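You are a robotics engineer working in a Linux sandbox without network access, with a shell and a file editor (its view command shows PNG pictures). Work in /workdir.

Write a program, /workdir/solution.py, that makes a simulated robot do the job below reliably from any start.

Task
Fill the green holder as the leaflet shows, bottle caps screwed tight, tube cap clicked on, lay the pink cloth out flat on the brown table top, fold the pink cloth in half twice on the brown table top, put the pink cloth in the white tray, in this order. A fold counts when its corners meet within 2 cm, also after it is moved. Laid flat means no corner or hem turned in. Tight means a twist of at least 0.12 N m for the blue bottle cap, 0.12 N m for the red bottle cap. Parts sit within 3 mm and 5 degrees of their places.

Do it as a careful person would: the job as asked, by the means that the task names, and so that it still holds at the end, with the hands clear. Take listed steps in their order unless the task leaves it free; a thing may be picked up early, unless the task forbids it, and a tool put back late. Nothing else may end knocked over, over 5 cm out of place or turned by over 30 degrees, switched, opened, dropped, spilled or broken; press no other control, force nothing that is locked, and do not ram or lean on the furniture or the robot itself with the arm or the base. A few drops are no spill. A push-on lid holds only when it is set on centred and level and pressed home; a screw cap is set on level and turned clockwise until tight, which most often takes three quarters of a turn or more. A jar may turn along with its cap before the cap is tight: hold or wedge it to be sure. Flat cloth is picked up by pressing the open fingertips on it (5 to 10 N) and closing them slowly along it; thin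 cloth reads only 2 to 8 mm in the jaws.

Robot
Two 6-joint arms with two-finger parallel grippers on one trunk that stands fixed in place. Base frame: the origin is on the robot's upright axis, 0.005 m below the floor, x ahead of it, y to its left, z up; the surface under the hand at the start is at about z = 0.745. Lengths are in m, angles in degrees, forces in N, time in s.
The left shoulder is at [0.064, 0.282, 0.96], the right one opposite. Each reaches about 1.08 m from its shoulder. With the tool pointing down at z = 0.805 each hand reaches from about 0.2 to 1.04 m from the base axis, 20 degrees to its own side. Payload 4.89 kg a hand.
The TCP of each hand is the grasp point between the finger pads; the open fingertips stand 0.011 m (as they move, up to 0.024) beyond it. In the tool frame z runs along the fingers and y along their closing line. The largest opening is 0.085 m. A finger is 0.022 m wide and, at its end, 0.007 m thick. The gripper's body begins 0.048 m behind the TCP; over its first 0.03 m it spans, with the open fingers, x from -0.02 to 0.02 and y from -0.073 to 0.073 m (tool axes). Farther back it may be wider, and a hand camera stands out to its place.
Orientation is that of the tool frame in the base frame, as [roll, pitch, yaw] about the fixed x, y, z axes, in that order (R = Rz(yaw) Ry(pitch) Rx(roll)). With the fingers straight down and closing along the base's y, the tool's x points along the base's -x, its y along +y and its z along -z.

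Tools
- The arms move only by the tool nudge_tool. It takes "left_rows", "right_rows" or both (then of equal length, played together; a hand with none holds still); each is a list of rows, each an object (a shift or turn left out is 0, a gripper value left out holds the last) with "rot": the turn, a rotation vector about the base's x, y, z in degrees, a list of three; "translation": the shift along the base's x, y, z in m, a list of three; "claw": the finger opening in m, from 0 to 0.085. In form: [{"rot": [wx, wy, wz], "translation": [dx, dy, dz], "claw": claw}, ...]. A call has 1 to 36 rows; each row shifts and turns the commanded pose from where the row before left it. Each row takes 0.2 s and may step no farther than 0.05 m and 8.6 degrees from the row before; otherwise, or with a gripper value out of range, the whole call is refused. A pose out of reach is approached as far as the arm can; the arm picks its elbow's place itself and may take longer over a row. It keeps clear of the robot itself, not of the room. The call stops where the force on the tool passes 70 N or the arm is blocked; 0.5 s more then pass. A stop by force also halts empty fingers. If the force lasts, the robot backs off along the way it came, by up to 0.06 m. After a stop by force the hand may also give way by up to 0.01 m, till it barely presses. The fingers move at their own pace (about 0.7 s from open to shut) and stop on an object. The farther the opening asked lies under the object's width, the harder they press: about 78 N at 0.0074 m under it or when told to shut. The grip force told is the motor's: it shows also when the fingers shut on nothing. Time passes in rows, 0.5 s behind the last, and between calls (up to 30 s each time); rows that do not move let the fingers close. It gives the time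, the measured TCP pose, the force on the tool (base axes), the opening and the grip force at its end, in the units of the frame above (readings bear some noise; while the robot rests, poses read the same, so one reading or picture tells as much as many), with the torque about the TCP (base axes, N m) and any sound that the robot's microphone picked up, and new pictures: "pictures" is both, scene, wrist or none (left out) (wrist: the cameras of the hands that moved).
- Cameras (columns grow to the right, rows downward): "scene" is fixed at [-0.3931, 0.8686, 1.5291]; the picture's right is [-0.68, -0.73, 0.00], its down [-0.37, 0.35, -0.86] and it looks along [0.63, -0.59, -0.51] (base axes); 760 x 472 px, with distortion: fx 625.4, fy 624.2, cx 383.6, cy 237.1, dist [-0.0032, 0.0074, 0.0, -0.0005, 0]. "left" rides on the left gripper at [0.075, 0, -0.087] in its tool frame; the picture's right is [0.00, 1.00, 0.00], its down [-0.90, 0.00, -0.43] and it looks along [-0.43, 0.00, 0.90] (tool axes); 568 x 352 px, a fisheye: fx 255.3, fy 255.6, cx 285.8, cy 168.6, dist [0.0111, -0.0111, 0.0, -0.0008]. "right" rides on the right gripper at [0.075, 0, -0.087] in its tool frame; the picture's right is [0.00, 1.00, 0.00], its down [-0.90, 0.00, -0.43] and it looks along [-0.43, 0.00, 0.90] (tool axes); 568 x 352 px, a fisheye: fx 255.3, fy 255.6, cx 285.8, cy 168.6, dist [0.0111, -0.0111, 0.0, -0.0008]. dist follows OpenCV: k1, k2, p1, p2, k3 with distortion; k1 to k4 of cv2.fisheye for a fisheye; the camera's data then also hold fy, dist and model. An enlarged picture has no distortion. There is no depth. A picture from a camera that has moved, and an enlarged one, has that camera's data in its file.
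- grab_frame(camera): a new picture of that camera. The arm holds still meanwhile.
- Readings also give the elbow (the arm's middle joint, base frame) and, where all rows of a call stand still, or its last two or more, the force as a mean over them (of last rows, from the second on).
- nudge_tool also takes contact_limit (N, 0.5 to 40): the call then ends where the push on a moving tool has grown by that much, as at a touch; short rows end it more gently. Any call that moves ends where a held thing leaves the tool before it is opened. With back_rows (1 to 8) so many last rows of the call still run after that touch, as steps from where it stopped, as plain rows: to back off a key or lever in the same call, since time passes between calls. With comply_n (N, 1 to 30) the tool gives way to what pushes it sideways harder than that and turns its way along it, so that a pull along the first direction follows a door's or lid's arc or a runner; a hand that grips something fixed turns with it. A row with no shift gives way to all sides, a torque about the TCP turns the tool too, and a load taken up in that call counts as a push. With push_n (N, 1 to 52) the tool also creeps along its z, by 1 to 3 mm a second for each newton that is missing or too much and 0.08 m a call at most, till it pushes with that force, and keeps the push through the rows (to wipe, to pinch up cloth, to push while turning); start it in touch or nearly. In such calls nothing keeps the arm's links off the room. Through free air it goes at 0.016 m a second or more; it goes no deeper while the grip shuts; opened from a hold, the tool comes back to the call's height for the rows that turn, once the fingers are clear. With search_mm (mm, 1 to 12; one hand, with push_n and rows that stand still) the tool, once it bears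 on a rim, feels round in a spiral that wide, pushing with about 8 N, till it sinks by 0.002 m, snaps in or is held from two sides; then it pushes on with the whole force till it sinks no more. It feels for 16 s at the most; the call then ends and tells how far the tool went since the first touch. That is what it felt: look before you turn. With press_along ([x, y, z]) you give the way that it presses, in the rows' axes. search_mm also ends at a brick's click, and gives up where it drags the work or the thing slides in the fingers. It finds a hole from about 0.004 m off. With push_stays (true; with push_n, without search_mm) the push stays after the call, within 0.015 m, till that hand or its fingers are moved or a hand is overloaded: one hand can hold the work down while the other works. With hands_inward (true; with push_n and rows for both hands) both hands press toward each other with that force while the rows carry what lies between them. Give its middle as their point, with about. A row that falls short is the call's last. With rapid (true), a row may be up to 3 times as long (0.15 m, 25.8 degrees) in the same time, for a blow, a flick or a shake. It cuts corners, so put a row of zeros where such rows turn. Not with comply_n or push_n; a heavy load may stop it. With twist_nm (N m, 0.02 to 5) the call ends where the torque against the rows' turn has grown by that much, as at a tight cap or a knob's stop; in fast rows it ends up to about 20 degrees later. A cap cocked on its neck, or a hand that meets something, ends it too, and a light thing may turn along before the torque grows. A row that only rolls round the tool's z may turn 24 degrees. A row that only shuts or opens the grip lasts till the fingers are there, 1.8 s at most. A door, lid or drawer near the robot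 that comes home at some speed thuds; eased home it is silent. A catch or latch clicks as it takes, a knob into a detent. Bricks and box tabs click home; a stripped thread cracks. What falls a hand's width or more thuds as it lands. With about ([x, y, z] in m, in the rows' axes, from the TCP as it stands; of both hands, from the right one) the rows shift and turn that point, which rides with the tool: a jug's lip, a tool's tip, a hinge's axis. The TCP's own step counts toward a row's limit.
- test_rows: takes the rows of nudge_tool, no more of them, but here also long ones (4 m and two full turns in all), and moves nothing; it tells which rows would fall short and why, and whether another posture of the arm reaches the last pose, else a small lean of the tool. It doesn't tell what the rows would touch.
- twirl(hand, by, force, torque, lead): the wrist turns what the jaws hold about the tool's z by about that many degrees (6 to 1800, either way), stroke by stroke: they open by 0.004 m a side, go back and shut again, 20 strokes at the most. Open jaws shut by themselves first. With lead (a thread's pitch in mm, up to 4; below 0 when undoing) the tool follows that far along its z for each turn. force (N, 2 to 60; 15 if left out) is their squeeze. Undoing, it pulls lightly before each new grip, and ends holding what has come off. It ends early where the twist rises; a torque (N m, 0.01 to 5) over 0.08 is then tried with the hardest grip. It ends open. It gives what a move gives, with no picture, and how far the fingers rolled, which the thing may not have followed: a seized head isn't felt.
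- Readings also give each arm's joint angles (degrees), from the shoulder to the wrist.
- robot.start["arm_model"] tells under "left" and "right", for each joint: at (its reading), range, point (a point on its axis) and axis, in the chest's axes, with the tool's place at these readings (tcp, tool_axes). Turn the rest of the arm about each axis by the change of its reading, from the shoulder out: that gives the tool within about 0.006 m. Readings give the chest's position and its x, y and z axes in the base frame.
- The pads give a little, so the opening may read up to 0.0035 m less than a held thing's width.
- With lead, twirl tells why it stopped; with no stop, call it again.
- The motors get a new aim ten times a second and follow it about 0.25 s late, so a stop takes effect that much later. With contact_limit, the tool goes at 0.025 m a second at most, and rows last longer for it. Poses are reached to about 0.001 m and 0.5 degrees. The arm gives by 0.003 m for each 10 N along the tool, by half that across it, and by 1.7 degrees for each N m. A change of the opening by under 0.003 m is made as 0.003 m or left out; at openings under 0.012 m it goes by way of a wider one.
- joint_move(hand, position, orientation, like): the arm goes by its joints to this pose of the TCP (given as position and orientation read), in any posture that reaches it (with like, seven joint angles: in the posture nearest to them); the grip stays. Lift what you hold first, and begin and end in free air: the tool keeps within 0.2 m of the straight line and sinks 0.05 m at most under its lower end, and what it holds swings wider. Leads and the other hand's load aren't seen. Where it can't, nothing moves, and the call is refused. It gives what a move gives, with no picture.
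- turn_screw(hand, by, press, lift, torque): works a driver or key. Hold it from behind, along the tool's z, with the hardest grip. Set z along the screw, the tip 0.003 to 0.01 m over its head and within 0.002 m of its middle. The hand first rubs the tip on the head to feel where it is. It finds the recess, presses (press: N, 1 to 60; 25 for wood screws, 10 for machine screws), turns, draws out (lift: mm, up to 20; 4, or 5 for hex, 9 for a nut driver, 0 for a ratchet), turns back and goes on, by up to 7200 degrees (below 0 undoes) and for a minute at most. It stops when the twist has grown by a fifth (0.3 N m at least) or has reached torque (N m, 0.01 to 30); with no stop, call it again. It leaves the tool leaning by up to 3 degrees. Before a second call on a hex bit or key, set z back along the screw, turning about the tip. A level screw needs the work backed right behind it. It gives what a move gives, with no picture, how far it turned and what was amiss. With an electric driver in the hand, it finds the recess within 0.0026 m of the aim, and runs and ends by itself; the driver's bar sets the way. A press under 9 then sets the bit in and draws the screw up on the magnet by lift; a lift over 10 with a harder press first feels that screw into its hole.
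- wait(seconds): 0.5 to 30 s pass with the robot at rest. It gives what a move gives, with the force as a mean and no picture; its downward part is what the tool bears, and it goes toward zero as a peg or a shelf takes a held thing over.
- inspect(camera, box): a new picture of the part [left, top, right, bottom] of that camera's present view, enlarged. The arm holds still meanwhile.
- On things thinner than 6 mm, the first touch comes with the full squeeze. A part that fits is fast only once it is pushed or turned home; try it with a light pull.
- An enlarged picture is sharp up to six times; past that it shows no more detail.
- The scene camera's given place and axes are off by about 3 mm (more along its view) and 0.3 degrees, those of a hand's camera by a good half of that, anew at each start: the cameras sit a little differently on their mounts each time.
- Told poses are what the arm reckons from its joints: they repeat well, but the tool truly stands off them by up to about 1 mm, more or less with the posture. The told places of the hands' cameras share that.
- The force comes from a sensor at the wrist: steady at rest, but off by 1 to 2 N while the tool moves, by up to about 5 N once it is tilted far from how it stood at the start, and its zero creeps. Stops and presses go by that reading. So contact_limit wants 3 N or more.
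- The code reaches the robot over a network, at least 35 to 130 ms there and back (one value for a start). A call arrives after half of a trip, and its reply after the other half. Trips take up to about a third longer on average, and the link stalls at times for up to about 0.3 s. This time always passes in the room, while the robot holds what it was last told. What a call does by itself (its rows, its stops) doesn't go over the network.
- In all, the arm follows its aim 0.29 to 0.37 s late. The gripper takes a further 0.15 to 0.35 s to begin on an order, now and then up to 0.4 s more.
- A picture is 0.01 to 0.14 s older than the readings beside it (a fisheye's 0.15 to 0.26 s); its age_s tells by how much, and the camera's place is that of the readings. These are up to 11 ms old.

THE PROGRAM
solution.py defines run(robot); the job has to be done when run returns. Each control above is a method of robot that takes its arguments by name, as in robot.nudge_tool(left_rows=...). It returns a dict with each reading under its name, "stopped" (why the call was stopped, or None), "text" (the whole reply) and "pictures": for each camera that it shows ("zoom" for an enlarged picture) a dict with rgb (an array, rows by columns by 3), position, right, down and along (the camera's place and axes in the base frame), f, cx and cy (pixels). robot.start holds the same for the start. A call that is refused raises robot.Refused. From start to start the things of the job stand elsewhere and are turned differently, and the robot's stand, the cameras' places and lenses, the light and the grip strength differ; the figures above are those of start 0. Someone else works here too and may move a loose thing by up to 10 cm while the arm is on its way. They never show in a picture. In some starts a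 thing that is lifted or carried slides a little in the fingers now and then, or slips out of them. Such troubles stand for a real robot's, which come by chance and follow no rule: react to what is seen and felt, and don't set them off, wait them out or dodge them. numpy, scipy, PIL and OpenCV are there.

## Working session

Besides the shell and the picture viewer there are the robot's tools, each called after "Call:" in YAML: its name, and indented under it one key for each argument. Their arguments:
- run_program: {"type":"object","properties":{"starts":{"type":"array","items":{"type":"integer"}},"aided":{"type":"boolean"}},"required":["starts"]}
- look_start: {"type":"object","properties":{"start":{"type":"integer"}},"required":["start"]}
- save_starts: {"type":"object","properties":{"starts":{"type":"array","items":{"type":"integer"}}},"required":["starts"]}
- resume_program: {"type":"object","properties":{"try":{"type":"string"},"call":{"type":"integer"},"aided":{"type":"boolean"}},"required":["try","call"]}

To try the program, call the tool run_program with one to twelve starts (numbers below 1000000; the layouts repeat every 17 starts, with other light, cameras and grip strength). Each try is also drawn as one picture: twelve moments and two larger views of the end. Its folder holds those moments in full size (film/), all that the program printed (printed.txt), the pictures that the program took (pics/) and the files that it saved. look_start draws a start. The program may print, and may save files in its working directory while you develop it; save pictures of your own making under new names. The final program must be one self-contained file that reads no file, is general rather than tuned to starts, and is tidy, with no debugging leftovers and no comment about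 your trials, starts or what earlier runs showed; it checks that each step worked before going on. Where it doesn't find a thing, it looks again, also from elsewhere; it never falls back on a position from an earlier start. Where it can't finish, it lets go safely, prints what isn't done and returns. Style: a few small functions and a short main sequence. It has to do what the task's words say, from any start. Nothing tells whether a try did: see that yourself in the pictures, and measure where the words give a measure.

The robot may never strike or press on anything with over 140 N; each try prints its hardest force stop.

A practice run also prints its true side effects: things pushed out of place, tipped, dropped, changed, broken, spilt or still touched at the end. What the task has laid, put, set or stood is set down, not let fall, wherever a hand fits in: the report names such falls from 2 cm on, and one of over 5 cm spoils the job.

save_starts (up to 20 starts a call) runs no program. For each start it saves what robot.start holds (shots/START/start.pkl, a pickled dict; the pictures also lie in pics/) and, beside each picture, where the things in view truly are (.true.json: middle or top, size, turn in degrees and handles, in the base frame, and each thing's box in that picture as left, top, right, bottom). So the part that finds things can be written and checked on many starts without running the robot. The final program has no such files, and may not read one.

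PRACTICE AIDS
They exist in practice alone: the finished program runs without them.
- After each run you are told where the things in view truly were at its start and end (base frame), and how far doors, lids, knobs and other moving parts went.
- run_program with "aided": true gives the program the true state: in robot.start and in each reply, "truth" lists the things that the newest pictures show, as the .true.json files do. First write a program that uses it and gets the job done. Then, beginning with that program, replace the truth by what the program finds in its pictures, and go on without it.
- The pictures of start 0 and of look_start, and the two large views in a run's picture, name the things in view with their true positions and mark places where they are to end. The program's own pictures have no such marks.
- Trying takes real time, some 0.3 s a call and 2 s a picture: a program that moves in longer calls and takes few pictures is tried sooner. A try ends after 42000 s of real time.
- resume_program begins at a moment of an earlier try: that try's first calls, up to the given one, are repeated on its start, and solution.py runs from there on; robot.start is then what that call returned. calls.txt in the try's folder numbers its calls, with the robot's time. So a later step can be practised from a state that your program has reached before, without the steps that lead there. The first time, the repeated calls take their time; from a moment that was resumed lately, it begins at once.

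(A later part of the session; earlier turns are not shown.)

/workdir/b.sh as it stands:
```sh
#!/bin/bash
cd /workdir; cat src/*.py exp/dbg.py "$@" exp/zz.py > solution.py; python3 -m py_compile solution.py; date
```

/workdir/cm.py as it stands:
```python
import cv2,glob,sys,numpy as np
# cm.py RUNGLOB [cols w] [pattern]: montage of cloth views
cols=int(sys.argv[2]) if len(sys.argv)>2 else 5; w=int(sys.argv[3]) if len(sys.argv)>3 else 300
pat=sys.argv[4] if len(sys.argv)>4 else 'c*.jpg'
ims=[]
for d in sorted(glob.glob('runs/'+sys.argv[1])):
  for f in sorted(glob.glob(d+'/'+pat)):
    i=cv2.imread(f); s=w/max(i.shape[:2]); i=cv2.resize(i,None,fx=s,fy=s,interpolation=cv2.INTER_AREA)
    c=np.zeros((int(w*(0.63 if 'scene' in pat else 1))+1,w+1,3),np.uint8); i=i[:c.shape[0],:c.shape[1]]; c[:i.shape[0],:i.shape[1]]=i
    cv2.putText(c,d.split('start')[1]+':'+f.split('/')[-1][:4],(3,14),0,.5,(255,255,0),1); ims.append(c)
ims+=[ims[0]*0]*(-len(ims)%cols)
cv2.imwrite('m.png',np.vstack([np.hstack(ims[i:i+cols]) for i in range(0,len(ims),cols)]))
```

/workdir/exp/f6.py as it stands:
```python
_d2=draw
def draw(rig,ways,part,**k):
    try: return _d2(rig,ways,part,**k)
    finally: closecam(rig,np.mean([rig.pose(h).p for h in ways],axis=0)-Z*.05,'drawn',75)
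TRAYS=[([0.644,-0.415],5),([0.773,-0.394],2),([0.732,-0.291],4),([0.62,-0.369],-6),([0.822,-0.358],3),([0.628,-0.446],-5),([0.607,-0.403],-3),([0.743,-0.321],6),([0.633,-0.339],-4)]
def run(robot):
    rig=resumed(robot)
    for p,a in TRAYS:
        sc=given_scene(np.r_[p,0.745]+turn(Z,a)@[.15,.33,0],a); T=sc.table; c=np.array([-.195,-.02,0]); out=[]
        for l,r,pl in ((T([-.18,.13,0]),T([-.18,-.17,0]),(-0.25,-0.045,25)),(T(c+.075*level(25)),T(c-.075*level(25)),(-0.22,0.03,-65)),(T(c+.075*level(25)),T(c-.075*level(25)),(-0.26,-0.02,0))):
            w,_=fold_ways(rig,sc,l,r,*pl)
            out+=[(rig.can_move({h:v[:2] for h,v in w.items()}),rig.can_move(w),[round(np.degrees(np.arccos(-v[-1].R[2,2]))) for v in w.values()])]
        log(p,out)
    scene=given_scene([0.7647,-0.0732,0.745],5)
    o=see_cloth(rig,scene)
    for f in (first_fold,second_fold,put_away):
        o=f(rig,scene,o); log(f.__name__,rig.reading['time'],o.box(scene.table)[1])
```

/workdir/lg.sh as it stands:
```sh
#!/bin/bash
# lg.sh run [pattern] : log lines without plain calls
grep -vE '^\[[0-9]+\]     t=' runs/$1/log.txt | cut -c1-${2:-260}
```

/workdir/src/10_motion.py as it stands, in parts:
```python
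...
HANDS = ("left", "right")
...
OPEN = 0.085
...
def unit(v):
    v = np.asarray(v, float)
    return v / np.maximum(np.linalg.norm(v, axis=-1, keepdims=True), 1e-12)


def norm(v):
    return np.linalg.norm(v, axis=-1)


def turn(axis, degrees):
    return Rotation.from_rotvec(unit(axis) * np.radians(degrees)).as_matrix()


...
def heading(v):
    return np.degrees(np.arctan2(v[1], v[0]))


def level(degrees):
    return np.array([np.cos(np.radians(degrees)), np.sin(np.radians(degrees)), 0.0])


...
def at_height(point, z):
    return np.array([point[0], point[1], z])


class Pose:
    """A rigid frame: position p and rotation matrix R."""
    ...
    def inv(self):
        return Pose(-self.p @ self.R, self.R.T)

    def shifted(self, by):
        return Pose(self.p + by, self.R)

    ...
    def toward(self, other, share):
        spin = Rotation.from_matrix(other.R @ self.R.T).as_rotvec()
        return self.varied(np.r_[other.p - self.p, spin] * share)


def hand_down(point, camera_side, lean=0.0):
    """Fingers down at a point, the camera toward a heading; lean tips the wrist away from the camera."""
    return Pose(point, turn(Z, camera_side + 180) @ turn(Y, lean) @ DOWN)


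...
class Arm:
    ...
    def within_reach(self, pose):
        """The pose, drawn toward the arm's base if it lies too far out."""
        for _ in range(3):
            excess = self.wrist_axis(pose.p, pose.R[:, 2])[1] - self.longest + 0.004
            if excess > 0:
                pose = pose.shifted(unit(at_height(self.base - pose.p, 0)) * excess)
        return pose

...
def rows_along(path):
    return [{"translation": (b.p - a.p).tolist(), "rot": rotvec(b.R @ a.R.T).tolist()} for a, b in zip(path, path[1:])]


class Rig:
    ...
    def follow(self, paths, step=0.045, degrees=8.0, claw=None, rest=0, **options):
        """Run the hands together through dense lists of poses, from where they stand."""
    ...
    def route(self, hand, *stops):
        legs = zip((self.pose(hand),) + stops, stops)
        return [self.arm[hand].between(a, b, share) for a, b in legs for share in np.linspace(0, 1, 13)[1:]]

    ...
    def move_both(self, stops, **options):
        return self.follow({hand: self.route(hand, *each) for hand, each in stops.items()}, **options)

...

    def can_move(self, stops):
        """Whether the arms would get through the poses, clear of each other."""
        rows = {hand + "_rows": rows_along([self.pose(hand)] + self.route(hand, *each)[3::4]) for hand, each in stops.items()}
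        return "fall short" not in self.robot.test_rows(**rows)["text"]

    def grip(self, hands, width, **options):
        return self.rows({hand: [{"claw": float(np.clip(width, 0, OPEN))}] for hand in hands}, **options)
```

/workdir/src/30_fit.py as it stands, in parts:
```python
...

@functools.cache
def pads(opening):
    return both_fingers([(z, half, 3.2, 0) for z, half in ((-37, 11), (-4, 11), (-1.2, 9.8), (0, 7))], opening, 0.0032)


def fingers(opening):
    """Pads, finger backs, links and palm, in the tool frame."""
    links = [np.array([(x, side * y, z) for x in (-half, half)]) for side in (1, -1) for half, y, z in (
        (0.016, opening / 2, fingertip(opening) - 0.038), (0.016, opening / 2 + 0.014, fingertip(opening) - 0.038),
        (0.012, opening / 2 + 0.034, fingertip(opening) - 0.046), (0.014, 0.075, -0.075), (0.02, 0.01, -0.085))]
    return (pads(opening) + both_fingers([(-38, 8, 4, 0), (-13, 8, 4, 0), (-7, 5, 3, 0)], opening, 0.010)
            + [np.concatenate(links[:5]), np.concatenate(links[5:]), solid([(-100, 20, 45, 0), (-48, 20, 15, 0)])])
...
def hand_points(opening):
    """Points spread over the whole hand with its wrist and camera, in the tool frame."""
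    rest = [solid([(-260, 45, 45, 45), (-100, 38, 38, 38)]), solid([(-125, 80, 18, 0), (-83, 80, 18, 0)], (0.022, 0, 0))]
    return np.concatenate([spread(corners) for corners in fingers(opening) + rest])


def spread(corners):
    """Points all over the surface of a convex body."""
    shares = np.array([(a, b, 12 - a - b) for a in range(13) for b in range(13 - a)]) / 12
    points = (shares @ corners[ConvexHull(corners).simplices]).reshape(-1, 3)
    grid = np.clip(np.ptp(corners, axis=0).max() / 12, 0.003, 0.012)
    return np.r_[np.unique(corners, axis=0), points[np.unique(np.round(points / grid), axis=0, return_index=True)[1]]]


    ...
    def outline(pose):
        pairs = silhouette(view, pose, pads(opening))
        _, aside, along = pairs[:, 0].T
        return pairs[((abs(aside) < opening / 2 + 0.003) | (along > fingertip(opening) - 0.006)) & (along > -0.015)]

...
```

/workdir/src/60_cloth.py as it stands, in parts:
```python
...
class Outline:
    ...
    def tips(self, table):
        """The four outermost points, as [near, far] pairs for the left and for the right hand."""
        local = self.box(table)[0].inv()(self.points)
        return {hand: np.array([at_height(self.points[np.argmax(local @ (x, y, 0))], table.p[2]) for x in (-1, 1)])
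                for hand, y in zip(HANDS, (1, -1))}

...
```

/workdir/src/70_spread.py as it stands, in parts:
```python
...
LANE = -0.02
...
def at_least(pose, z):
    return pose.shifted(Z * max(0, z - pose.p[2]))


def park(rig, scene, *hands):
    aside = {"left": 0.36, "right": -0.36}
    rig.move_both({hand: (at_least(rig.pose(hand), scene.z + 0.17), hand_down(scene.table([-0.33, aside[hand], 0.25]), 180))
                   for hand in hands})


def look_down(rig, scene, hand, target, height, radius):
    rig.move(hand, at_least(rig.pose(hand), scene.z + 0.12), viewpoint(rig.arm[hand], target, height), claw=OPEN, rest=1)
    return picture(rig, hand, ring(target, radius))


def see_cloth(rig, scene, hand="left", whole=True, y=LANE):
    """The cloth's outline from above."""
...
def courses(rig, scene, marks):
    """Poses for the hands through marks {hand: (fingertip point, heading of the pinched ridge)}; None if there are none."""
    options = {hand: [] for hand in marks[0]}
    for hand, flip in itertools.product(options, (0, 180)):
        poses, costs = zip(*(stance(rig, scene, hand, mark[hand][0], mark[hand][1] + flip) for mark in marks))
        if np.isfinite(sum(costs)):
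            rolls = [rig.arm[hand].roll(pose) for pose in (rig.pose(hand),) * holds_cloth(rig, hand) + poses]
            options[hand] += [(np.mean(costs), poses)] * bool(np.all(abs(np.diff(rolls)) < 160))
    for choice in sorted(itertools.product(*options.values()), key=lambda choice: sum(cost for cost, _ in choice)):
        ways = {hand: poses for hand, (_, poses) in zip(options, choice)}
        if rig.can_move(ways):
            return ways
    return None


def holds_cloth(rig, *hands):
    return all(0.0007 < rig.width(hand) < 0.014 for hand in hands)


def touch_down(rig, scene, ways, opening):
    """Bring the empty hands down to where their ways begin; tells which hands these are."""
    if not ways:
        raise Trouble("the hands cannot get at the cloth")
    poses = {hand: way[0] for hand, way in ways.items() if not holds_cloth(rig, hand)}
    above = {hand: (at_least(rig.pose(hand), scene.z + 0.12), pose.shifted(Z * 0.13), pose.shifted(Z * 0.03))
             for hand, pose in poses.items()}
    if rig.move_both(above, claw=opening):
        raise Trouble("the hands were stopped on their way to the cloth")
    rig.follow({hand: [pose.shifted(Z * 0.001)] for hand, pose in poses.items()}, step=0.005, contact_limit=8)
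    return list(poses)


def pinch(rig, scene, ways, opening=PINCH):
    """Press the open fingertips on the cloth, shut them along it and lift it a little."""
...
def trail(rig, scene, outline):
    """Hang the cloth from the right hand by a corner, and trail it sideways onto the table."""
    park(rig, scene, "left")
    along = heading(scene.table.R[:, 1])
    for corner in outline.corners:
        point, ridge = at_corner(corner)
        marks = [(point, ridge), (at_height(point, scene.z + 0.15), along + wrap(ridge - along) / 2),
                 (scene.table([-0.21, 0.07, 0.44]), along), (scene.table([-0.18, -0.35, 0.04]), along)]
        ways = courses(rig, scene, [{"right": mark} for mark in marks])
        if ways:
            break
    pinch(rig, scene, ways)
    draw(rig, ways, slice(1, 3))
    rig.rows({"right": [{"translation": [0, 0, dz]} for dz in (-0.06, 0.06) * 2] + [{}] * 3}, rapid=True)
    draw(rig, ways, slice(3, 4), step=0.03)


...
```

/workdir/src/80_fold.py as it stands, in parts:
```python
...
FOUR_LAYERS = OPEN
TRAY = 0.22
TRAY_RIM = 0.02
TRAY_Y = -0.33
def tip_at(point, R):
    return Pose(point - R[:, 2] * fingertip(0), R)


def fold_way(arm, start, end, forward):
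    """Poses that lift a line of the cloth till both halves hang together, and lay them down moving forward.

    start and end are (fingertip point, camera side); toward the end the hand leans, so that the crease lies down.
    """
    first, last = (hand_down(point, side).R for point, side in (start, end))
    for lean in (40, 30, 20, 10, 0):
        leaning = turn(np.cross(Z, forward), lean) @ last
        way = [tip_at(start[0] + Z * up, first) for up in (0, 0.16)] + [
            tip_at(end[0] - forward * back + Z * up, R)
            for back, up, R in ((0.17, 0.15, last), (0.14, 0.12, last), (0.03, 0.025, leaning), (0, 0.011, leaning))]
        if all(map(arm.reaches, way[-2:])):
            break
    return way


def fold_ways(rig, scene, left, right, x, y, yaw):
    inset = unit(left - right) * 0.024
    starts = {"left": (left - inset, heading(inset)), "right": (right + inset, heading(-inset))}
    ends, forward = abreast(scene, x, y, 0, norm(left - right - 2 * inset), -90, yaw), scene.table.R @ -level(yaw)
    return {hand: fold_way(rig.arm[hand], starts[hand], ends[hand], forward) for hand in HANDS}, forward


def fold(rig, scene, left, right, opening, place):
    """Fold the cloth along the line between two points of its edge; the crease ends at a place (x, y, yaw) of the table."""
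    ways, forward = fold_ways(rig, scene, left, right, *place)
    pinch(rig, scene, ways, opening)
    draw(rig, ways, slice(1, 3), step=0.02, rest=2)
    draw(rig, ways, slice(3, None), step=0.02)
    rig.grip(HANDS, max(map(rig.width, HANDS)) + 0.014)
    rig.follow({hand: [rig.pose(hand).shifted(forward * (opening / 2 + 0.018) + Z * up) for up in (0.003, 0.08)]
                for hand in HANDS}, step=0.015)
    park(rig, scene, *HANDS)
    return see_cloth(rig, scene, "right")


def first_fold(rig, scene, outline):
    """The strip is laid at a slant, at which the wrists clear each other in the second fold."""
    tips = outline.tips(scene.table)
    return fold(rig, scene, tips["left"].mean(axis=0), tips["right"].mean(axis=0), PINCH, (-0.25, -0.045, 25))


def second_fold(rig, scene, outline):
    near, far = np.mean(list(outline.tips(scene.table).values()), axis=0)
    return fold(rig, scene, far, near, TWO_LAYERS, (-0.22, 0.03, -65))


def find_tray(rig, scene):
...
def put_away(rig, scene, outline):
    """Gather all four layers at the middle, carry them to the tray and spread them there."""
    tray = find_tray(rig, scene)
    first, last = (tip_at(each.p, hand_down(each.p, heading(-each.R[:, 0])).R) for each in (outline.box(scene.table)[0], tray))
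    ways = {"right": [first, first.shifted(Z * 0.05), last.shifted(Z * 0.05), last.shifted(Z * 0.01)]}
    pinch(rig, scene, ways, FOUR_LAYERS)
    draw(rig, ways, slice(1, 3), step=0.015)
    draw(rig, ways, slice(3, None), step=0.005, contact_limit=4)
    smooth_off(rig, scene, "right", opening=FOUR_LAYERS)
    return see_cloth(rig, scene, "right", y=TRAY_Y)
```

```bash
cd /workdir && ./lg.sh 036_start0 140; python3 cm.py '036*' 5 320
```

```text
[0] [0.644, -0.415] [(True, True, [40, 40]), (True, True, [40, 40]), (True, True, [40, 40])]
[0] [0.773, -0.394] [(True, True, [40, 40]), (True, False, [40, 40]), (True, True, [40, 40])]
[0] [0.732, -0.291] [(True, True, [40, 40]), (False, False, [40, 40]), (False, False, [40, 40])]
[0] [0.62, -0.369] [(True, True, [40, 40]), (False, False, [40, 40]), (False, False, [40, 40])]
[0] [0.822, -0.358] [(True, False, [40, 40]), (True, False, [40, 40]), (True, True, [40, 40])]
[0] [0.628, -0.446] [(True, True, [40, 40]), (True, False, [40, 40]), (True, True, [40, 40])]
[0] [0.607, -0.403] [(True, True, [40, 40]), (True, False, [40, 40]), (True, True, [40, 40])]
[0] [0.743, -0.321] [(True, True, [40, 40]), (True, False, [40, 40]), (True, True, [40, 40])]
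[0] [0.633, -0.339] [(True, True, [40, 40]), (False, False, [40, 40]), (False, False, [40, 40])]
[2] OUTLINE v 0 area 0.971 edges [0.3, 0.298, 0.3, 0.304] [([-0.038, -0.18], 80, 2.0, [290, 298]), ([-0.329, 0.126], 92, 1.6, [298, 134]), (
[2] CLOTH  [[-0.324, 0.123, 0.006], [-0.03, 0.118, 0.001], [-0.04, -0.177, 0.001], [-0.333, -0.169, 0.001]] 0.97 0.752
[6] PINCH [('left', 0.0023, 18.1, 0.4, 60, 0), ('right', 0.002, 77.7, 0.7, -88, 0)]
[8] CLOTH drawn [[-0.149, 0.164, 0.016], [-0.136, 0.17, 0.021], [-0.021, -0.099, 0.019], [-0.024, -0.098, 0.021]] 0.12 0.909
[10] CLOTH drawn [[-0.192, 0.144, 0.001], [-0.194, 0.146, 0.006], [-0.07, -0.121, 0.005], [-0.071, -0.123, 0.005]] 0.49 0.767
[15] OUTLINE v 3 area 0.492 edges [0.3, 0.295] [([-0.327, 0.085], 92, 1.5, [294, 148]), ([-0.067, -0.121], 79, 2.3, [298, 146]), ([-0.192, 0
[15] CLOTH  [[-0.192, 0.144, 0.001], [-0.194, 0.146, 0.006], [-0.07, -0.121, 0.006], [-0.071, -0.123, 0.006]] 0.5 0.765
[15] first_fold 194.6 [0.1541 0.3024]
[19] PINCH [('left', 0.0, 62.6, 1.6, 118, 0), ('right', 0.0, 62.7, 1.5, -13, 0)]
[19] CRASH Traceback (most recent call last):
  File "solution.py", line 1584, in run
    try: _run(robot)
         ~~~~^^^^^^^
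  File "solution.py", line 1581, in run
    o=f(rig,scene,o); log(f.__name__,rig.reading['time'],o.box(scene.table)[1])
  File "solution.py", line 1381, in second_fold
    return fold(rig, scene, far, near, TWO_LAYERS, (-0.22, 0.03, -65))
  File "solution.py", line 1363, in fold
    pinch(rig, scene, ways, opening)
    ~~~~~^^^^^^^^^^^^^^^^^^^^^^^^^^^
  File "solution.py", line 1527, in pinch
    try: _pinch(rig,scene,ways,*a,**k)
         ~~~~~~^^^^^^^^^^^^^^^^^^^^^^^
  File "solution.py", line 1185, in pinch
    raise Trouble("the cloth was not caught")
<run_path>.Trouble: the cloth was not caught
```

View /workdir/m.png

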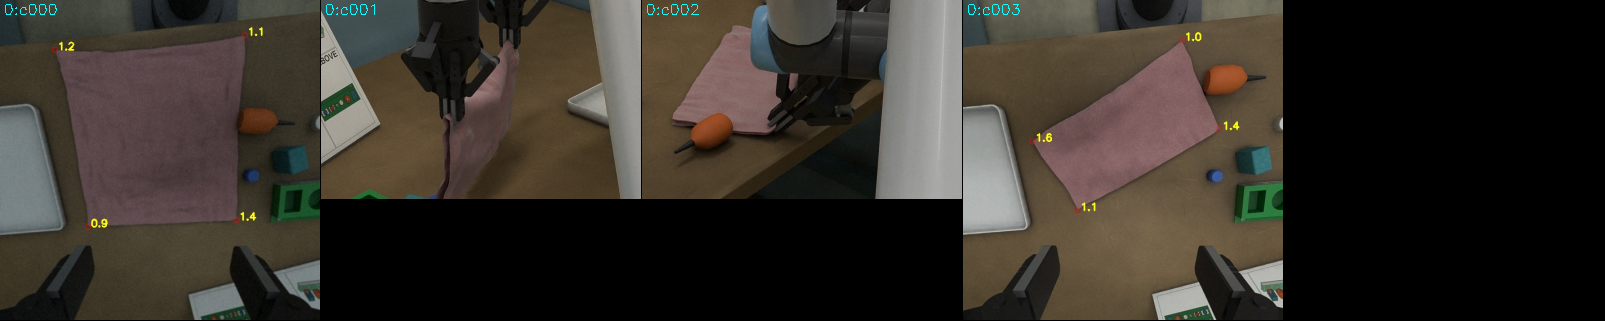

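```bash
cd /workdir && grep -E '^\[(16|17|18|19)\]     t' runs/036_start0/log.txt | cut -c1-620; grep -nE " 194\.6 s" runs/036_start0/calls.txt
```

```text
[16]     t=199.7 w=157 nudge  l:[0.6073, -0.0777, 0.7988] [176.2, -1.2, 27.6] F[-22.0, 21.8, 1.1] T[-1.95, -1.86, -1.48] w0.0699 g0.1 r:[0.5342, -0.1382, 0.8014] [176.3, -0.7, -152.5] F[22.3, -21.1, 0.4] T[1.73, 1.85, -1.44] w0.0705 g0.0 
[17]     t=201.1 w=158 nudge {'contact_limit': 8} l:[0.6077, -0.0781, 0.7911] [176.1, -1.2, 27.3] F[-0.5, 1.1, 0.4] T[-0.13, -0.08, -0.01] w0.0699 g0.1 r:[0.5338, -0.1383, 0.7947] [175.9, -1.1, -152.6] F[0.0, -0.1, -0.6] T[-0.01, -0.02, -0.01] w0.0705 g0.0 ["stopped in row 4 (right hand): the force on the tool changed by as much as was asked (hand on the other arm); the commanded pose now lies on the row's"]
[18]     t=204.0 w=165 nudge {'push_n': 7} l:[0.6071, -0.0777, 0.7811] [176.3, -1.1, 27.5] F[-0.2, 1.1, 1.3] T[-0.13, 0.01, -0.04] w0.0 g62.9 r:[0.5337, -0.1383, 0.7837] [176.2, -1.0, -152.6] F[1.8, -0.6, 0.3] T[0.03, 0.2, -0.03] w0.0 g62.4 
[19]     t=205.2 w=168 nudge  l:[0.6076, -0.0779, 0.7956] [176.3, -1.1, 27.5] F[-0.2, 1.4, 0.7] T[-0.15, 0.0, -0.07] w0.0 g62.6 r:[0.534, -0.1386, 0.7986] [176.2, -0.9, -152.6] F[0.9, -1.1, -0.3] T[0.09, 0.11, -0.07] w0.0 g62.7 
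127:127 194.6 s nudge_tool
```

```bash
cd /workdir
python3 - <<'EOF'
p='/workdir/src/10_motion.py'; s=open(p).read()
i=s.index('    def can_move'); j=s.index('    def grip')
s=s[:i]+'''    def can_move(self, stops):
        """Whether the arms would get through the poses, with arms and hands clear of each other."""
        routes = {hand: self.route(hand, *each) for hand, each in stops.items()}
        pairs = zip(*(routes.get(hand, itertools.repeat(self.pose(hand))) for hand in HANDS))
        if min(hand_gap(left.inv() @ right) for left, right in pairs) < 0.006:
            return False
        rows = {hand + "_rows": rows_along([self.pose(hand)] + route[3::4]) for hand, route in routes.items()}
        return "fall short" not in self.robot.test_rows(**rows)["text"]

'''+s[j:]
open(p,'w').write(s)
p='/workdir/src/30_fit.py'; s=open(p).read()
s=s.replace('''def spread(corners):''','''@functools.cache
def hand_tree():
    return KDTree(hand_points(OPEN))


def hand_gap(other):
    """How near the hands are, with the other one at a pose in this one's frame."""
    return hand_tree().query(other(hand_points(OPEN)), distance_upper_bound=0.02)[0].min()


def spread(corners):''')
open(p,'w').write(s)
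p='/workdir/src/70_spread.py'; s=open(p).read()
i=s.index('def park'); j=s.index('def look_down')
s=s[:i]+'''def apart(poses, by, up):
    """The hands' poses, lifted and drawn away from each other."""
    middle = np.mean([pose.p for pose in poses.values()], axis=0)
    return {hand: pose.shifted(unit(at_height(pose.p - middle, 0)) * by + Z * up) for hand, pose in poses.items()}


def park(rig, scene, *hands):
    aside = {"left": 0.36, "right": -0.36}
    clear = apart({hand: at_least(rig.pose(hand), scene.z + 0.17) for hand in HANDS}, 0.06, 0)
    rig.move_both({hand: (clear[hand], hand_down(scene.table([-0.33, aside[hand], 0.25]), 180)) for hand in hands})


'''+s[j:]
s=s.replace('''        if rig.can_move(ways):
            return ways
    return None
''','''        if gets_through(rig, scene, ways):
            return ways
    return None


def approach(rig, scene, ways):
    """The stops by which the empty hands come to hover where their ways begin: they line up before they close in."""
    poses = {hand: way[0] for hand, way in ways.items()}
    return {hand: (rig.pose(hand),) * 4 if holds_cloth(rig, hand) else
            (at_least(rig.pose(hand), scene.z + 0.12), rig.arm[hand].within_reach(wide), pose.shifted(Z * 0.08), pose.shifted(Z * 0.03))
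            for (hand, pose), wide in zip(poses.items(), apart(poses, max(0, 0.11 - spacing(poses) / 2), 0.13).values())}


def spacing(poses):
    return norm(np.ptp([pose.p for pose in poses.values()], axis=0))


def gets_through(rig, scene, ways):
    return rig.can_move({hand: (*stops, *ways[hand]) for hand, stops in approach(rig, scene, ways).items()})
''')
s=s.replace('''    above = {hand: (at_least(rig.pose(hand), scene.z + 0.12), pose.shifted(Z * 0.13), pose.shifted(Z * 0.03))
             for hand, pose in poses.items()}
    if rig.move_both(above, claw=opening):
''','''    if rig.move_both({hand: stops for hand, stops in approach(rig, scene, ways).items() if hand in poses}, claw=opening):
''')
open(p,'w').write(s)
p='/workdir/src/80_fold.py'; s=open(p).read()
s=s.replace('''        leaning = turn(np.cross(Z, forward), lean) @ last
''','').replace('''tip_at(end[0] - forward * back + Z * up, R)
            for back, up, R in ((0.17, 0.15, last), (0.14, 0.12, last), (0.03, 0.025, leaning), (0, 0.011, leaning))]''','''tip_at(end[0] - forward * back + Z * up, turn(np.cross(Z, forward), lean * share) @ last)
            for back, up, share in ((0.17, 0.15, 0.3), (0.14, 0.12, 0.4), (0.03, 0.025, 1), (0, 0.011, 1))]''')
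s=s.replace('''    pinch(rig, scene, ways, opening)
    draw(rig, ways, slice(1, 3), step=0.02, rest=2)''','''    pinch(rig, scene, gets_through(rig, scene, ways) and ways, opening)
    draw(rig, ways, slice(1, 3), step=0.02, rest=2)''')
s=s.replace('''    return see_cloth(rig, scene, "right")


def first_fold''','''    return see_cloth(rig, scene)


def first_fold''')
s=s.replace("(-0.25, -0.045, 25))","(-0.225, -0.055, SLANT))").replace("outline.tips(scene.table).values()","outline.tips(scene.table @ Pose(R=turn(Z, SLANT))).values()").replace("(-0.22, 0.03, -65)","(-0.26, LANE, 0)").replace("TRAY = 0.22\n","SLANT = 38\nTRAY = 0.22\n")
s=s.replace('''    tray = find_tray(rig, scene)
''','''    park(rig, scene, "left")
    tray = find_tray(rig, scene)
''')
open(p,'w').write(s)
p='/workdir/exp/f6.py'; s=open(p).read()
i=s.index('        for l,r,pl'); j=s.index('            w,_')
s=s[:i]+"        for l,r,pl in ((T([-.18,.13,0]),T([-.18,-.17,0]),(-0.225,-0.055,SLANT)),(T(c+.075*level(SLANT)),T(c-.075*level(SLANT)),(-0.26,-0.02,0))):\n"+s[j:]
s=s.replace("rig.can_move(","gets_through(rig,sc,").replace("-.195,-.02","-.18,-.02")
open(p,'w').write(s)
EOF
./b.sh exp/k0.py exp/c0.py exp/res.py exp/fx.py exp/f6.py; sed -n '1,60p' src/80_fold.py | grep -n "way = " 
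```

```text
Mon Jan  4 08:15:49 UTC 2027
25:        way = [tip_at(start[0] + Z * up, first) for up in (0, 0.16)] + [
```

```bash
cd /workdir && sed -i 's/hand_down(each.p, heading(-each.R\[:, 0\]))/hand_down(each.p, heading(-each.R[:, 1]))/' src/80_fold.py && sed -i 's/^    for p,a in TRAYS:/    park(rig,given_scene([0.7647,-0.0732,0.745],5),*HANDS); log(len(hand_points(OPEN)))\n&/' exp/f6.py && ./b.sh exp/k0.py exp/c0.py exp/res.py exp/fx.py exp/f6.py
```

```text
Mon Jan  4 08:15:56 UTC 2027
```

Call:
resume_program:
  try: "runs/033_start0"
  call: 58
  aided: true

```text
start 0: the program ran to its end; ended at 196 s after 36 calls; force stops 0; side effects: none; picture: runs/037_start0/film.png
truly, at the start (base frame, m): cleaner dropper bottle middle [0.561, 0.352, 0.786], turned 115.0 degrees; anti-static dropper bottle middle [0.578, 0.288, 0.786], turned 144.0 degrees; yellow dusting brush middle [0.502, 0.246, 0.752], turned 94.0 degrees; purple swab tube middle [0.445, 0.389, 0.781], turned -179.0 degrees; orange dust blower middle [0.478, 0.055, 0.791], turned 39.0 degrees; teal polishing block middle [0.612, 0.113, 0.771], turned -70.0 degrees; blue bottle cap middle [0.64, 0.057, 0.757], turned 42.0 degrees; red bottle cap middle [0.622, 0.224, 0.757], turned -147.0 degrees; white tube cap middle [0.551, 0.164, 0.753], turned -112.0 degrees; pink cloth middle [0.674, -0.115, 0.762], its own corners [[0.675, -0.05, 0.746], [0.745, -0.127, 0.746], [0.755, -0.22, 0.746], [0.593, -0.125, 0.746]], 31% lying open; brown table top top [0.764, -0.073, 0.745], turned -85.0 degrees; tray top [0.644, -0.415, 0.749], turned -85.0 degrees; white tray middle [0.644, -0.415, 0.755], turned -85.0 degrees; wiping kit leaflet middle [0.933, 0.184, 0.878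], turned -72.0 degrees
truly, at the end (base frame, m): cleaner dropper bottle middle [0.561, 0.352, 0.786], turned 115.0 degrees; anti-static dropper bottle middle [0.578, 0.288, 0.786], turned 144.0 degrees; yellow dusting brush middle [0.502, 0.246, 0.752], turned 94.0 degrees; purple swab tube middle [0.445, 0.389, 0.781], turned -179.0 degrees; orange dust blower middle [0.487, 0.065, 0.764], turned 19.0 degrees; teal polishing block middle [0.612, 0.113, 0.771], turned -70.0 degrees; blue bottle cap middle [0.64, 0.057, 0.757], turned 42.0 degrees; red bottle cap middle [0.622, 0.224, 0.757], turned -147.0 degrees; white tube cap middle [0.551, 0.164, 0.753], turned -112.0 degrees; pink cloth middle [0.59, -0.102, 0.749], its own corners [[0.54, 0.052, 0.746], [0.537, 0.051, 0.75], [0.738, -0.162, 0.751], [0.739, -0.165, 0.752]], 50% lying open; brown table top top [0.764, -0.073, 0.745], turned -85.0 degrees; tray top [0.644, -0.415, 0.749], turned -85.0 degrees; white tray middle [0.644, -0.415, 0.755], turned -85.0 degrees; wiping kit leaflet middle [0.933, 0.184, 0.878], turned -72.0 degrees
```

```bash
cd /workdir && ./lg.sh 037_start0 140; python3 cm.py '037*' 5 320
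```

```text
[1] 2781
[1] [0.644, -0.415] [(True, True, [40, 40]), (False, False, [40, 40])]
[1] [0.773, -0.394] [(True, True, [40, 40]), (False, False, [40, 40])]
[1] [0.732, -0.291] [(True, True, [40, 40]), (False, False, [40, 40])]
[1] [0.62, -0.369] [(True, True, [40, 40]), (False, False, [40, 40])]
[1] [0.822, -0.358] [(True, True, [40, 40]), (False, False, [40, 40])]
[1] [0.628, -0.446] [(True, True, [40, 40]), (False, False, [40, 40])]
[1] [0.607, -0.403] [(True, True, [40, 40]), (False, False, [40, 40])]
[1] [0.743, -0.321] [(True, True, [40, 40]), (False, False, [40, 40])]
[1] [0.633, -0.339] [(True, True, [40, 40]), (False, False, [40, 40])]
[3] OUTLINE v 0 area 0.971 edges [0.3, 0.298, 0.301, 0.303] [([-0.039, -0.181], 82, 2.2, [296, 298]), ([-0.33, 0.126], 87, 2.6, [297, 134]),
[3] CLOTH  [[-0.324, 0.123, 0.006], [-0.03, 0.118, 0.001], [-0.04, -0.177, 0.001], [-0.333, -0.169, 0.001]] 0.97 0.752
[7] PINCH [('left', 0.002, 77.4, 0.9, 60, 0), ('right', 0.002, 77.9, 0.8, -88, 0)]
[9] CLOTH drawn [[-0.173, 0.173, 0.017], [-0.166, 0.181, 0.026], [0.014, -0.05, 0.022], [0.012, -0.049, 0.02]] 0.13 0.91
[11] CLOTH drawn [[-0.213, 0.144, 0.001], [-0.216, 0.144, 0.006], [-0.034, -0.086, 0.005], [-0.034, -0.089, 0.006]] 0.49 0.767
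[16] OUTLINE v 3 area 0.495 edges [0.3, 0.295] [([-0.031, -0.089], 83, 2.7, [299, 147]), ([-0.33, 0.054], 91, 1.8, [295, 146]), ([-0.148, -0
[16] CLOTH  [[-0.213, 0.144, 0.001], [-0.216, 0.144, 0.005], [-0.034, -0.086, 0.006], [-0.034, -0.089, 0.007]] 0.5 0.765
[16] first_fold 196.1 [0.155  0.3025]
[16] PINCH []
[16] CRASH Traceback (most recent call last):
  File "solution.py", line 1620, in run
    try: _run(robot)
         ~~~~^^^^^^^
  File "solution.py", line 1617, in run
    o=f(rig,scene,o); log(f.__name__,rig.reading['time'],o.box(scene.table)[1])
  File "solution.py", line 1415, in second_fold
    return fold(rig, scene, far, near, TWO_LAYERS, (-0.26, LANE, 0))
  File "solution.py", line 1397, in fold
    pinch(rig, scene, gets_through(rig, scene, ways) and ways, opening)
    ~~~~~^^^^^^^^^^^^^^^^^^^^^^^^^^^^^^^^^^^^^^^^^^^^^^^^^^^^^^^^^^^^^^
  File "solution.py", line 1562, in pinch
    try: _pinch(rig,scene,ways,*a,**k)
         ~~~~~~^^^^^^^^^^^^^^^^^^^^^^^
  File "solution.py", line 1214, in pinch
    hands = touch_down(rig, scene, ways, opening)
  File "solution.py", line 1204, in touch_down
    raise Trouble("the hands cannot get at the cloth")
<run_path>.Trouble: the hands cannot get at the cloth
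```

View /workdir/m.png

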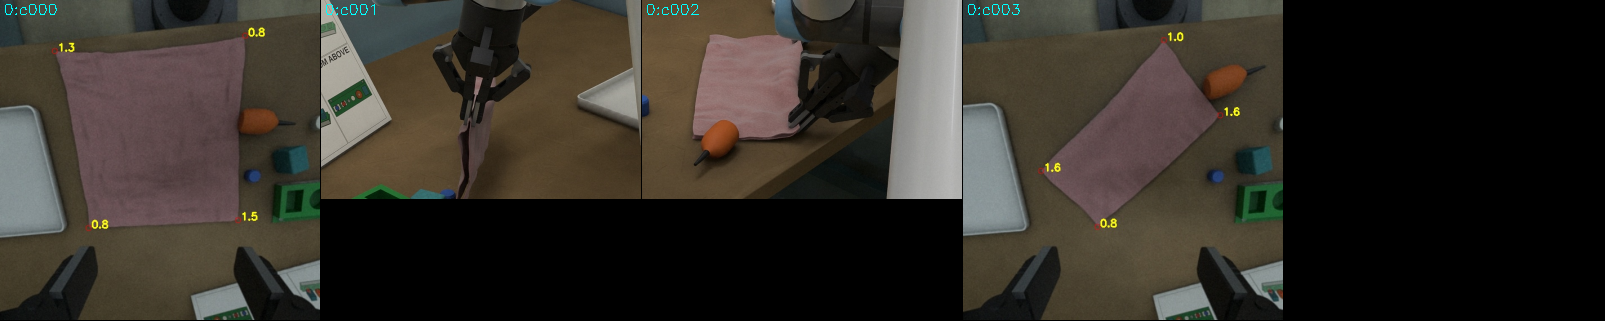

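```bash
cd /workdir
python3 - <<'EOF'
p='/workdir/src/80_fold.py'; s=open(p).read()
s=s.replace("def fold_way(arm, start, end, forward):","def fold_way(arm, start, end, forward, splay):").replace("hand_down(point, side).R for point","hand_down(point, side, -splay).R for point")
s=s.replace("    return {hand: fold_way(rig.arm[hand], starts[hand], ends[hand], forward) for","    splay = 9 if norm(left - right) < 0.2 else 0\n    return {hand: fold_way(rig.arm[hand], starts[hand], ends[hand], forward, splay) for")
s=s.replace("SLANT = 38","SLANT = 25").replace("(-0.225, -0.055, SLANT)","(-0.245, -0.045, SLANT)")
open(p,'w').write(s)
p='/workdir/exp/f6.py'; s=open(p).read()
s=s.replace("(-0.225,-0.055,","(-0.245,-0.045,").replace("(first_fold,","(").replace("-.18,-.02,0","-.19,-.02,0")
open(p,'w').write(s)
EOF
./b.sh exp/k0.py exp/c0.py exp/res.py exp/fx.py exp/f6.py
```

```text
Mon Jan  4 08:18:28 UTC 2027
```

Call:
resume_program:
  try: "runs/036_start0"
  call: 127
  aided: true

```text
start 0: the program ran to its end; ended at 208 s after 31 calls; force stops 0; side effects: none; picture: runs/038_start0/film.png
truly, at the start (base frame, m): cleaner dropper bottle middle [0.561, 0.352, 0.786], turned 115.0 degrees; anti-static dropper bottle middle [0.578, 0.288, 0.786], turned 144.0 degrees; yellow dusting brush middle [0.502, 0.246, 0.752], turned 94.0 degrees; purple swab tube middle [0.445, 0.389, 0.781], turned -179.0 degrees; orange dust blower middle [0.478, 0.055, 0.791], turned 39.0 degrees; teal polishing block middle [0.612, 0.113, 0.771], turned -70.0 degrees; blue bottle cap middle [0.64, 0.057, 0.757], turned 42.0 degrees; red bottle cap middle [0.622, 0.224, 0.757], turned -147.0 degrees; white tube cap middle [0.551, 0.164, 0.753], turned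 -112.0 degrees; pink cloth middle [0.674, -0.115, 0.762], its own corners [[0.675, -0.05, 0.746], [0.745, -0.127, 0.746], [0.755, -0.22, 0.746], [0.593, -0.125, 0.746]], 31% lying open; brown table top top [0.764, -0.073, 0.745], turned -85.0 degrees; tray top [0.644, -0.415, 0.749], turned -85.0 degrees; white tray middle [0.644, -0.415, 0.755], turned -85.0 degrees; wiping kit leaflet middle [0.933, 0.184, 0.878], turned -72.0 degrees
truly, at the end (base frame, m): cleaner dropper bottle middle [0.561, 0.352, 0.786], turned 115.0 degrees; anti-static dropper bottle middle [0.578, 0.288, 0.786], turned 144.0 degrees; yellow dusting brush middle [0.502, 0.246, 0.752], turned 94.0 degrees; purple swab tube middle [0.445, 0.389, 0.781], turned -179.0 degrees; orange dust blower middle [0.489, 0.067, 0.764], turned 4.0 degrees; teal polishing block middle [0.612, 0.113, 0.771], turned -70.0 degrees; blue bottle cap middle [0.64, 0.057, 0.757], turned 42.0 degrees; red bottle cap middle [0.622, 0.224, 0.757], turned -147.0 degrees; white tube cap middle [0.551, 0.164, 0.753], turned -112.0 degrees; pink cloth middle [0.574, -0.107, 0.749], its own corners [[0.561, 0.054, 0.746], [0.559, 0.055, 0.751], [0.706, -0.2, 0.751], [0.705, -0.202, 0.751]], 50% lying open; brown table top top [0.764, -0.073, 0.745], turned -85.0 degrees; tray top [0.644, -0.415, 0.749], turned -85.0 degrees; white tray middle [0.644, -0.415, 0.755], turned -85.0 degrees; wiping kit leaflet middle [0.933, 0.184, 0.878], turned -72.0 degrees
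```

```bash
cd /workdir && ./lg.sh 038_start0 140; grep -c "other arm" runs/038*/log.txt; python3 cm.py '038*' 4 400
```

```text
[1] 2781
[1] [0.644, -0.415] [(True, True, [40, 40]), (True, False, [41, 41])]
[1] [0.773, -0.394] [(True, True, [40, 40]), (True, False, [41, 41])]
[1] [0.732, -0.291] [(True, True, [40, 40]), (True, False, [41, 41])]
[1] [0.62, -0.369] [(True, True, [40, 40]), (True, False, [41, 41])]
[1] [0.822, -0.358] [(True, True, [40, 40]), (True, False, [41, 41])]
[1] [0.628, -0.446] [(True, True, [40, 40]), (True, False, [41, 41])]
[1] [0.607, -0.403] [(True, True, [40, 40]), (True, False, [41, 41])]
[1] [0.743, -0.321] [(True, True, [40, 40]), (True, False, [41, 41])]
[1] [0.633, -0.339] [(True, True, [40, 40]), (True, False, [41, 41])]
[3] OUTLINE v 0 area 0.496 edges [0.301, 0.296] [([-0.067, -0.124], 80, 2.5, [299, 145]), ([-0.327, 0.083], 91, 1.8, [139, 148]), ([-0.192, 
[3] CLOTH  [[-0.192, 0.144, 0.001], [-0.194, 0.146, 0.006], [-0.07, -0.121, 0.006], [-0.071, -0.123, 0.006]] 0.5 0.765
[3] PINCH []
[3] CRASH Traceback (most recent call last):
  File "solution.py", line 1621, in run
    try: _run(robot)
         ~~~~^^^^^^^
  File "solution.py", line 1618, in run
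    o=f(rig,scene,o); log(f.__name__,rig.reading['time'],o.box(scene.table)[1])
  File "solution.py", line 1416, in second_fold
    return fold(rig, scene, far, near, TWO_LAYERS, (-0.26, LANE, 0))
  File "solution.py", line 1398, in fold
    pinch(rig, scene, gets_through(rig, scene, ways) and ways, opening)
    ~~~~~^^^^^^^^^^^^^^^^^^^^^^^^^^^^^^^^^^^^^^^^^^^^^^^^^^^^^^^^^^^^^^
  File "solution.py", line 1563, in pinch
    try: _pinch(rig,scene,ways,*a,**k)
         ~~~~~~^^^^^^^^^^^^^^^^^^^^^^^
  File "solution.py", line 1214, in pinch
    hands = touch_down(rig, scene, ways, opening)
  File "solution.py", line 1204, in touch_down
    raise Trouble("the hands cannot get at the cloth")
<run_path>.Trouble: the hands cannot get at the cloth

0
```

View /workdir/m.png

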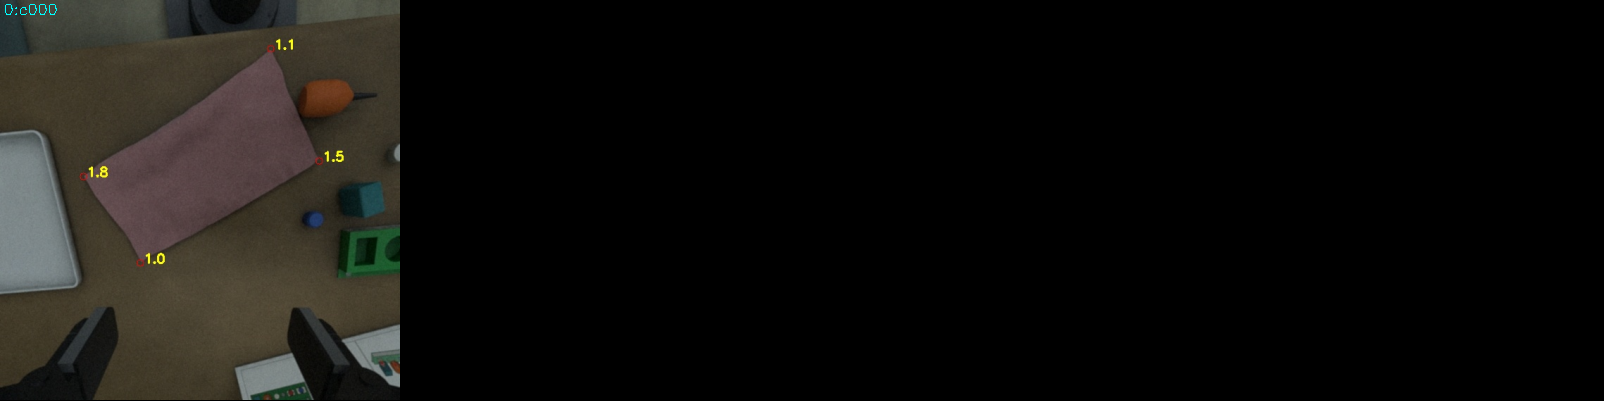

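```bash
cd /workdir && python3 - <<'EOF'
p='/workdir/src/80_fold.py'; s=open(p).read()
i=s.index('def fold_way('); j=s.index('def first_fold')
s=s[:i]+'''def fold_ways(left, right, end):
    """Ways that lift a line of the cloth till both halves hang together, and lay them down with the crease at a frame."""
    lifted = Pose((left + right) / 2 + Z * 0.16, turn(Z, heading(left - right) - 90))
    laying = [end @ Pose([back, 0, up], turn(Y, -lean)) for back, up, lean in LAYING]
    frames = [lifted.shifted(Z * -0.16)] + [lifted.toward(laying[0], share) for share in (0, 0.25, 0.5, 0.75)] + laying
    half = norm(left - right) / 2 - 0.024
    splay = 9 if half < 0.08 else 0
    return {hand: [frame @ tip_at(Y * side * half, hand_down(Y, 90 * side, -splay).R) for frame in frames]
            for hand, side in zip(HANDS, (1, -1))}


def fold(rig, scene, left, right, opening, end):
    """Fold the cloth along the line between two points of its edge; gives its new outline."""
    ways = fold_ways(left, right, end)
    pinch(rig, scene, gets_through(rig, scene, ways) and ways, opening)
    draw(rig, ways, slice(1, 6), step=0.02, degrees=6, rest=2)
    draw(rig, ways, slice(6, None), step=0.02)
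    rig.grip(HANDS, max(map(rig.width, HANDS)) + 0.014)
    off = [end.R @ (-opening / 2 - 0.018, 0, up) for up in (0.003, 0.08)]
    rig.follow({hand: [rig.pose(hand).shifted(by) for by in off] for hand in HANDS}, step=0.015)
    park(rig, scene, *HANDS)
    return see_cloth(rig, scene)


'''+s[j:]
s=s.replace("TRAY = 0.22\n","# The fingertips' way onto the table: how far short of its end, how high, and the lean that lays the crease down.\nLAYING = ((0.17, 0.15, 12), (0.14, 0.12, 16), (0.03, 0.025, 40), (0, 0.011, 40))\nTRAY = 0.22\n")
s=s.replace("(-0.245, -0.045, SLANT)","scene.table @ FIRST_CREASE").replace("(-0.26, LANE, 0)","scene.table @ SECOND_CREASE").replace("scene.table @ Pose(R=turn(Z, SLANT))","scene.table @ FIRST_CREASE")
s=s.replace("SLANT = 25\n","FIRST_CREASE = Pose([-0.245, -0.045, 0], turn(Z, 25))\nSECOND_CREASE = Pose([-0.24, LANE, 0])\n")
open(p,'w').write(s)
p='/workdir/exp/f6.py'; s=open(p).read()
s=s.replace("(-0.245,-0.045,SLANT)","FIRST_CREASE").replace("(-0.26,-0.02,0)","SECOND_CREASE").replace("SLANT","25").replace("w,_=fold_ways(rig,sc,l,r,*pl)","w=fold_ways(l,r,T@pl)").replace(",[round(np.degrees(np.arccos(-v[-1].R[2,2]))) for v in w.values()]","")
open(p,'w').write(s)
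EOF
./b.sh exp/k0.py exp/c0.py exp/res.py exp/fx.py exp/f6.py; cat dev.py
```

```text
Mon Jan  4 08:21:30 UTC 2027
import glob,pickle,sys
for _f in sorted(glob.glob('/workdir/src/*.py')): exec(compile(open(_f).read(),_f,'exec'))
np.set_printoptions(precision=4,suppress=True,linewidth=200)
_start=pickle.load(open('/workdir/shots/0/start.pkl','rb'))
class FakeRobot: start=_start
def load(f,rig=None,mount=False):
    d=pickle.load(open(f,'rb')); rig=rig or Rig(FakeRobot); rig.reading.update(d['reading'])
    if mount: rig.mount.update({h:Pose(*m) for h,m in d['mount'].items()})
    rig.browns=dict(d.get('browns',{}))
    d['pic']['rgb']=cv2.imdecode(d['pic']['rgb'],1)
    v=View(rig,d['hand'],d['pic']); v.truth={t['name']:t for t in d['reading'].get('truth',[])}; v.call=d['call']; v.rig=rig
    return v
def bgr(v): return np.ascontiguousarray(v.rgb[...,::-1]).astype(np.uint8)
PAL=np.array([[60,90,120],[255,255,255],[200,160,255],[0,255,255],[0,128,255],[0,0,255],[200,0,150],[255,0,0],[160,160,0],[0,200,0],[0,0,0]],np.uint8)
def montage(ims,cols,out,w=None):
    if w: ims=[cv2.resize(i,(w,w*i.shape[0]//i.shape[1]),interpolation=cv2.INTER_AREA) for i in ims]
    ims=ims+[np.zeros_like(ims[0])]*(-len(ims)%cols)
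    cv2.imwrite(out,np.vstack([np.hstack(ims[i:i+cols]) for i in range(0,len(ims),cols)]))
```

Call:
resume_program:
  try: "runs/036_start0"
  call: 127
  aided: true

```text
start 0: the program ran to its end; ended at 199 s after 4 calls; force stops 0; side effects: none; picture: runs/039_start0/film.png
truly, at the start (base frame, m): cleaner dropper bottle middle [0.561, 0.352, 0.786], turned 115.0 degrees; anti-static dropper bottle middle [0.578, 0.288, 0.786], turned 144.0 degrees; yellow dusting brush middle [0.502, 0.246, 0.752], turned 94.0 degrees; purple swab tube middle [0.445, 0.389, 0.781], turned -179.0 degrees; orange dust blower middle [0.478, 0.055, 0.791], turned 39.0 degrees; teal polishing block middle [0.612, 0.113, 0.771], turned -70.0 degrees; blue bottle cap middle [0.64, 0.057, 0.757], turned 42.0 degrees; red bottle cap middle [0.622, 0.224, 0.757], turned -147.0 degrees; white tube cap middle [0.551, 0.164, 0.753], turned -112.0 degrees; pink cloth middle [0.674, -0.115, 0.762], its own corners [[0.675, -0.05, 0.746], [0.745, -0.127, 0.746], [0.755, -0.22, 0.746], [0.593, -0.125, 0.746]], 31% lying open; brown table top top [0.764, -0.073, 0.745], turned -85.0 degrees; tray top [0.644, -0.415, 0.749], turned -85.0 degrees; white tray middle [0.644, -0.415, 0.755], turned -85.0 degrees; wiping kit leaflet middle [0.933, 0.184, 0.878], turned -72.0 degrees
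truly, at the end (base frame, m): cleaner dropper bottle middle [0.561, 0.352, 0.786], turned 115.0 degrees; anti-static dropper bottle middle [0.578, 0.288, 0.786], turned 144.0 degrees; yellow dusting brush middle [0.502, 0.246, 0.752], turned 94.0 degrees; purple swab tube middle [0.445, 0.389, 0.781], turned -179.0 degrees; orange dust blower middle [0.489, 0.067, 0.764], turned 4.0 degrees; teal polishing block middle [0.612, 0.113, 0.771], turned -70.0 degrees; blue bottle cap middle [0.64, 0.057, 0.757], turned 42.0 degrees; red bottle cap middle [0.622, 0.224, 0.757], turned -147.0 degrees; white tube cap middle [0.551, 0.164, 0.753], turned -112.0 degrees; pink cloth middle [0.574, -0.107, 0.749], its own corners [[0.561, 0.054, 0.746], [0.559, 0.055, 0.751], [0.706, -0.2, 0.751], [0.705, -0.202, 0.751]], 50% lying open; brown table top top [0.764, -0.073, 0.745], turned -85.0 degrees; tray top [0.644, -0.415, 0.749], turned -85.0 degrees; white tray middle [0.644, -0.415, 0.755], turned -85.0 degrees
```

```bash
cd /workdir && ./lg.sh 039_start0 140; grep -c "other arm" runs/039*/log.txt; python3 cm.py '039*' 4 400
```

```text
[1] 2781
[1] CRASH Traceback (most recent call last):
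  File "solution.py", line 1612, in run
    try: _run(robot)
         ~~~~^^^^^^^
  File "solution.py", line 1604, in run
    out+=[(gets_through(rig,sc,{h:v[:2] for h,v in w.items()}),gets_through(rig,sc,w))]
                                                               ~~~~~~~~~~~~^^^^^^^^^^
  File "solution.py", line 1194, in gets_through
    return rig.can_move({hand: (*stops, *ways[hand]) for hand, stops in approach(rig, scene, ways).items()})
           ~~~~~~~~~~~~^^^^^^^^^^^^^^^^^^^^^^^^^^^^^^^^^^^^^^^^^^^^^^^^^^^^^^^^^^^^^^^^^^^^^^^^^^^^^^^^^^^^^
  File "solution.py", line 217, in can_move
    return "fall short" not in self.robot.test_rows(**rows)["text"]
                               ~~~~~~~~~~~~~~~~~~~~^^^^^^^^
           ~~~~~~~~~~~~^^
Refused: the rows must be a list of 1 to 36 entries

0Traceback (most recent call last):
  File "/workdir/cm.py", line 11, in <module>
    ims+=[ims[0]*0]*(-len(ims)%cols)
          ~~~^^^
IndexError: list index out of range
```

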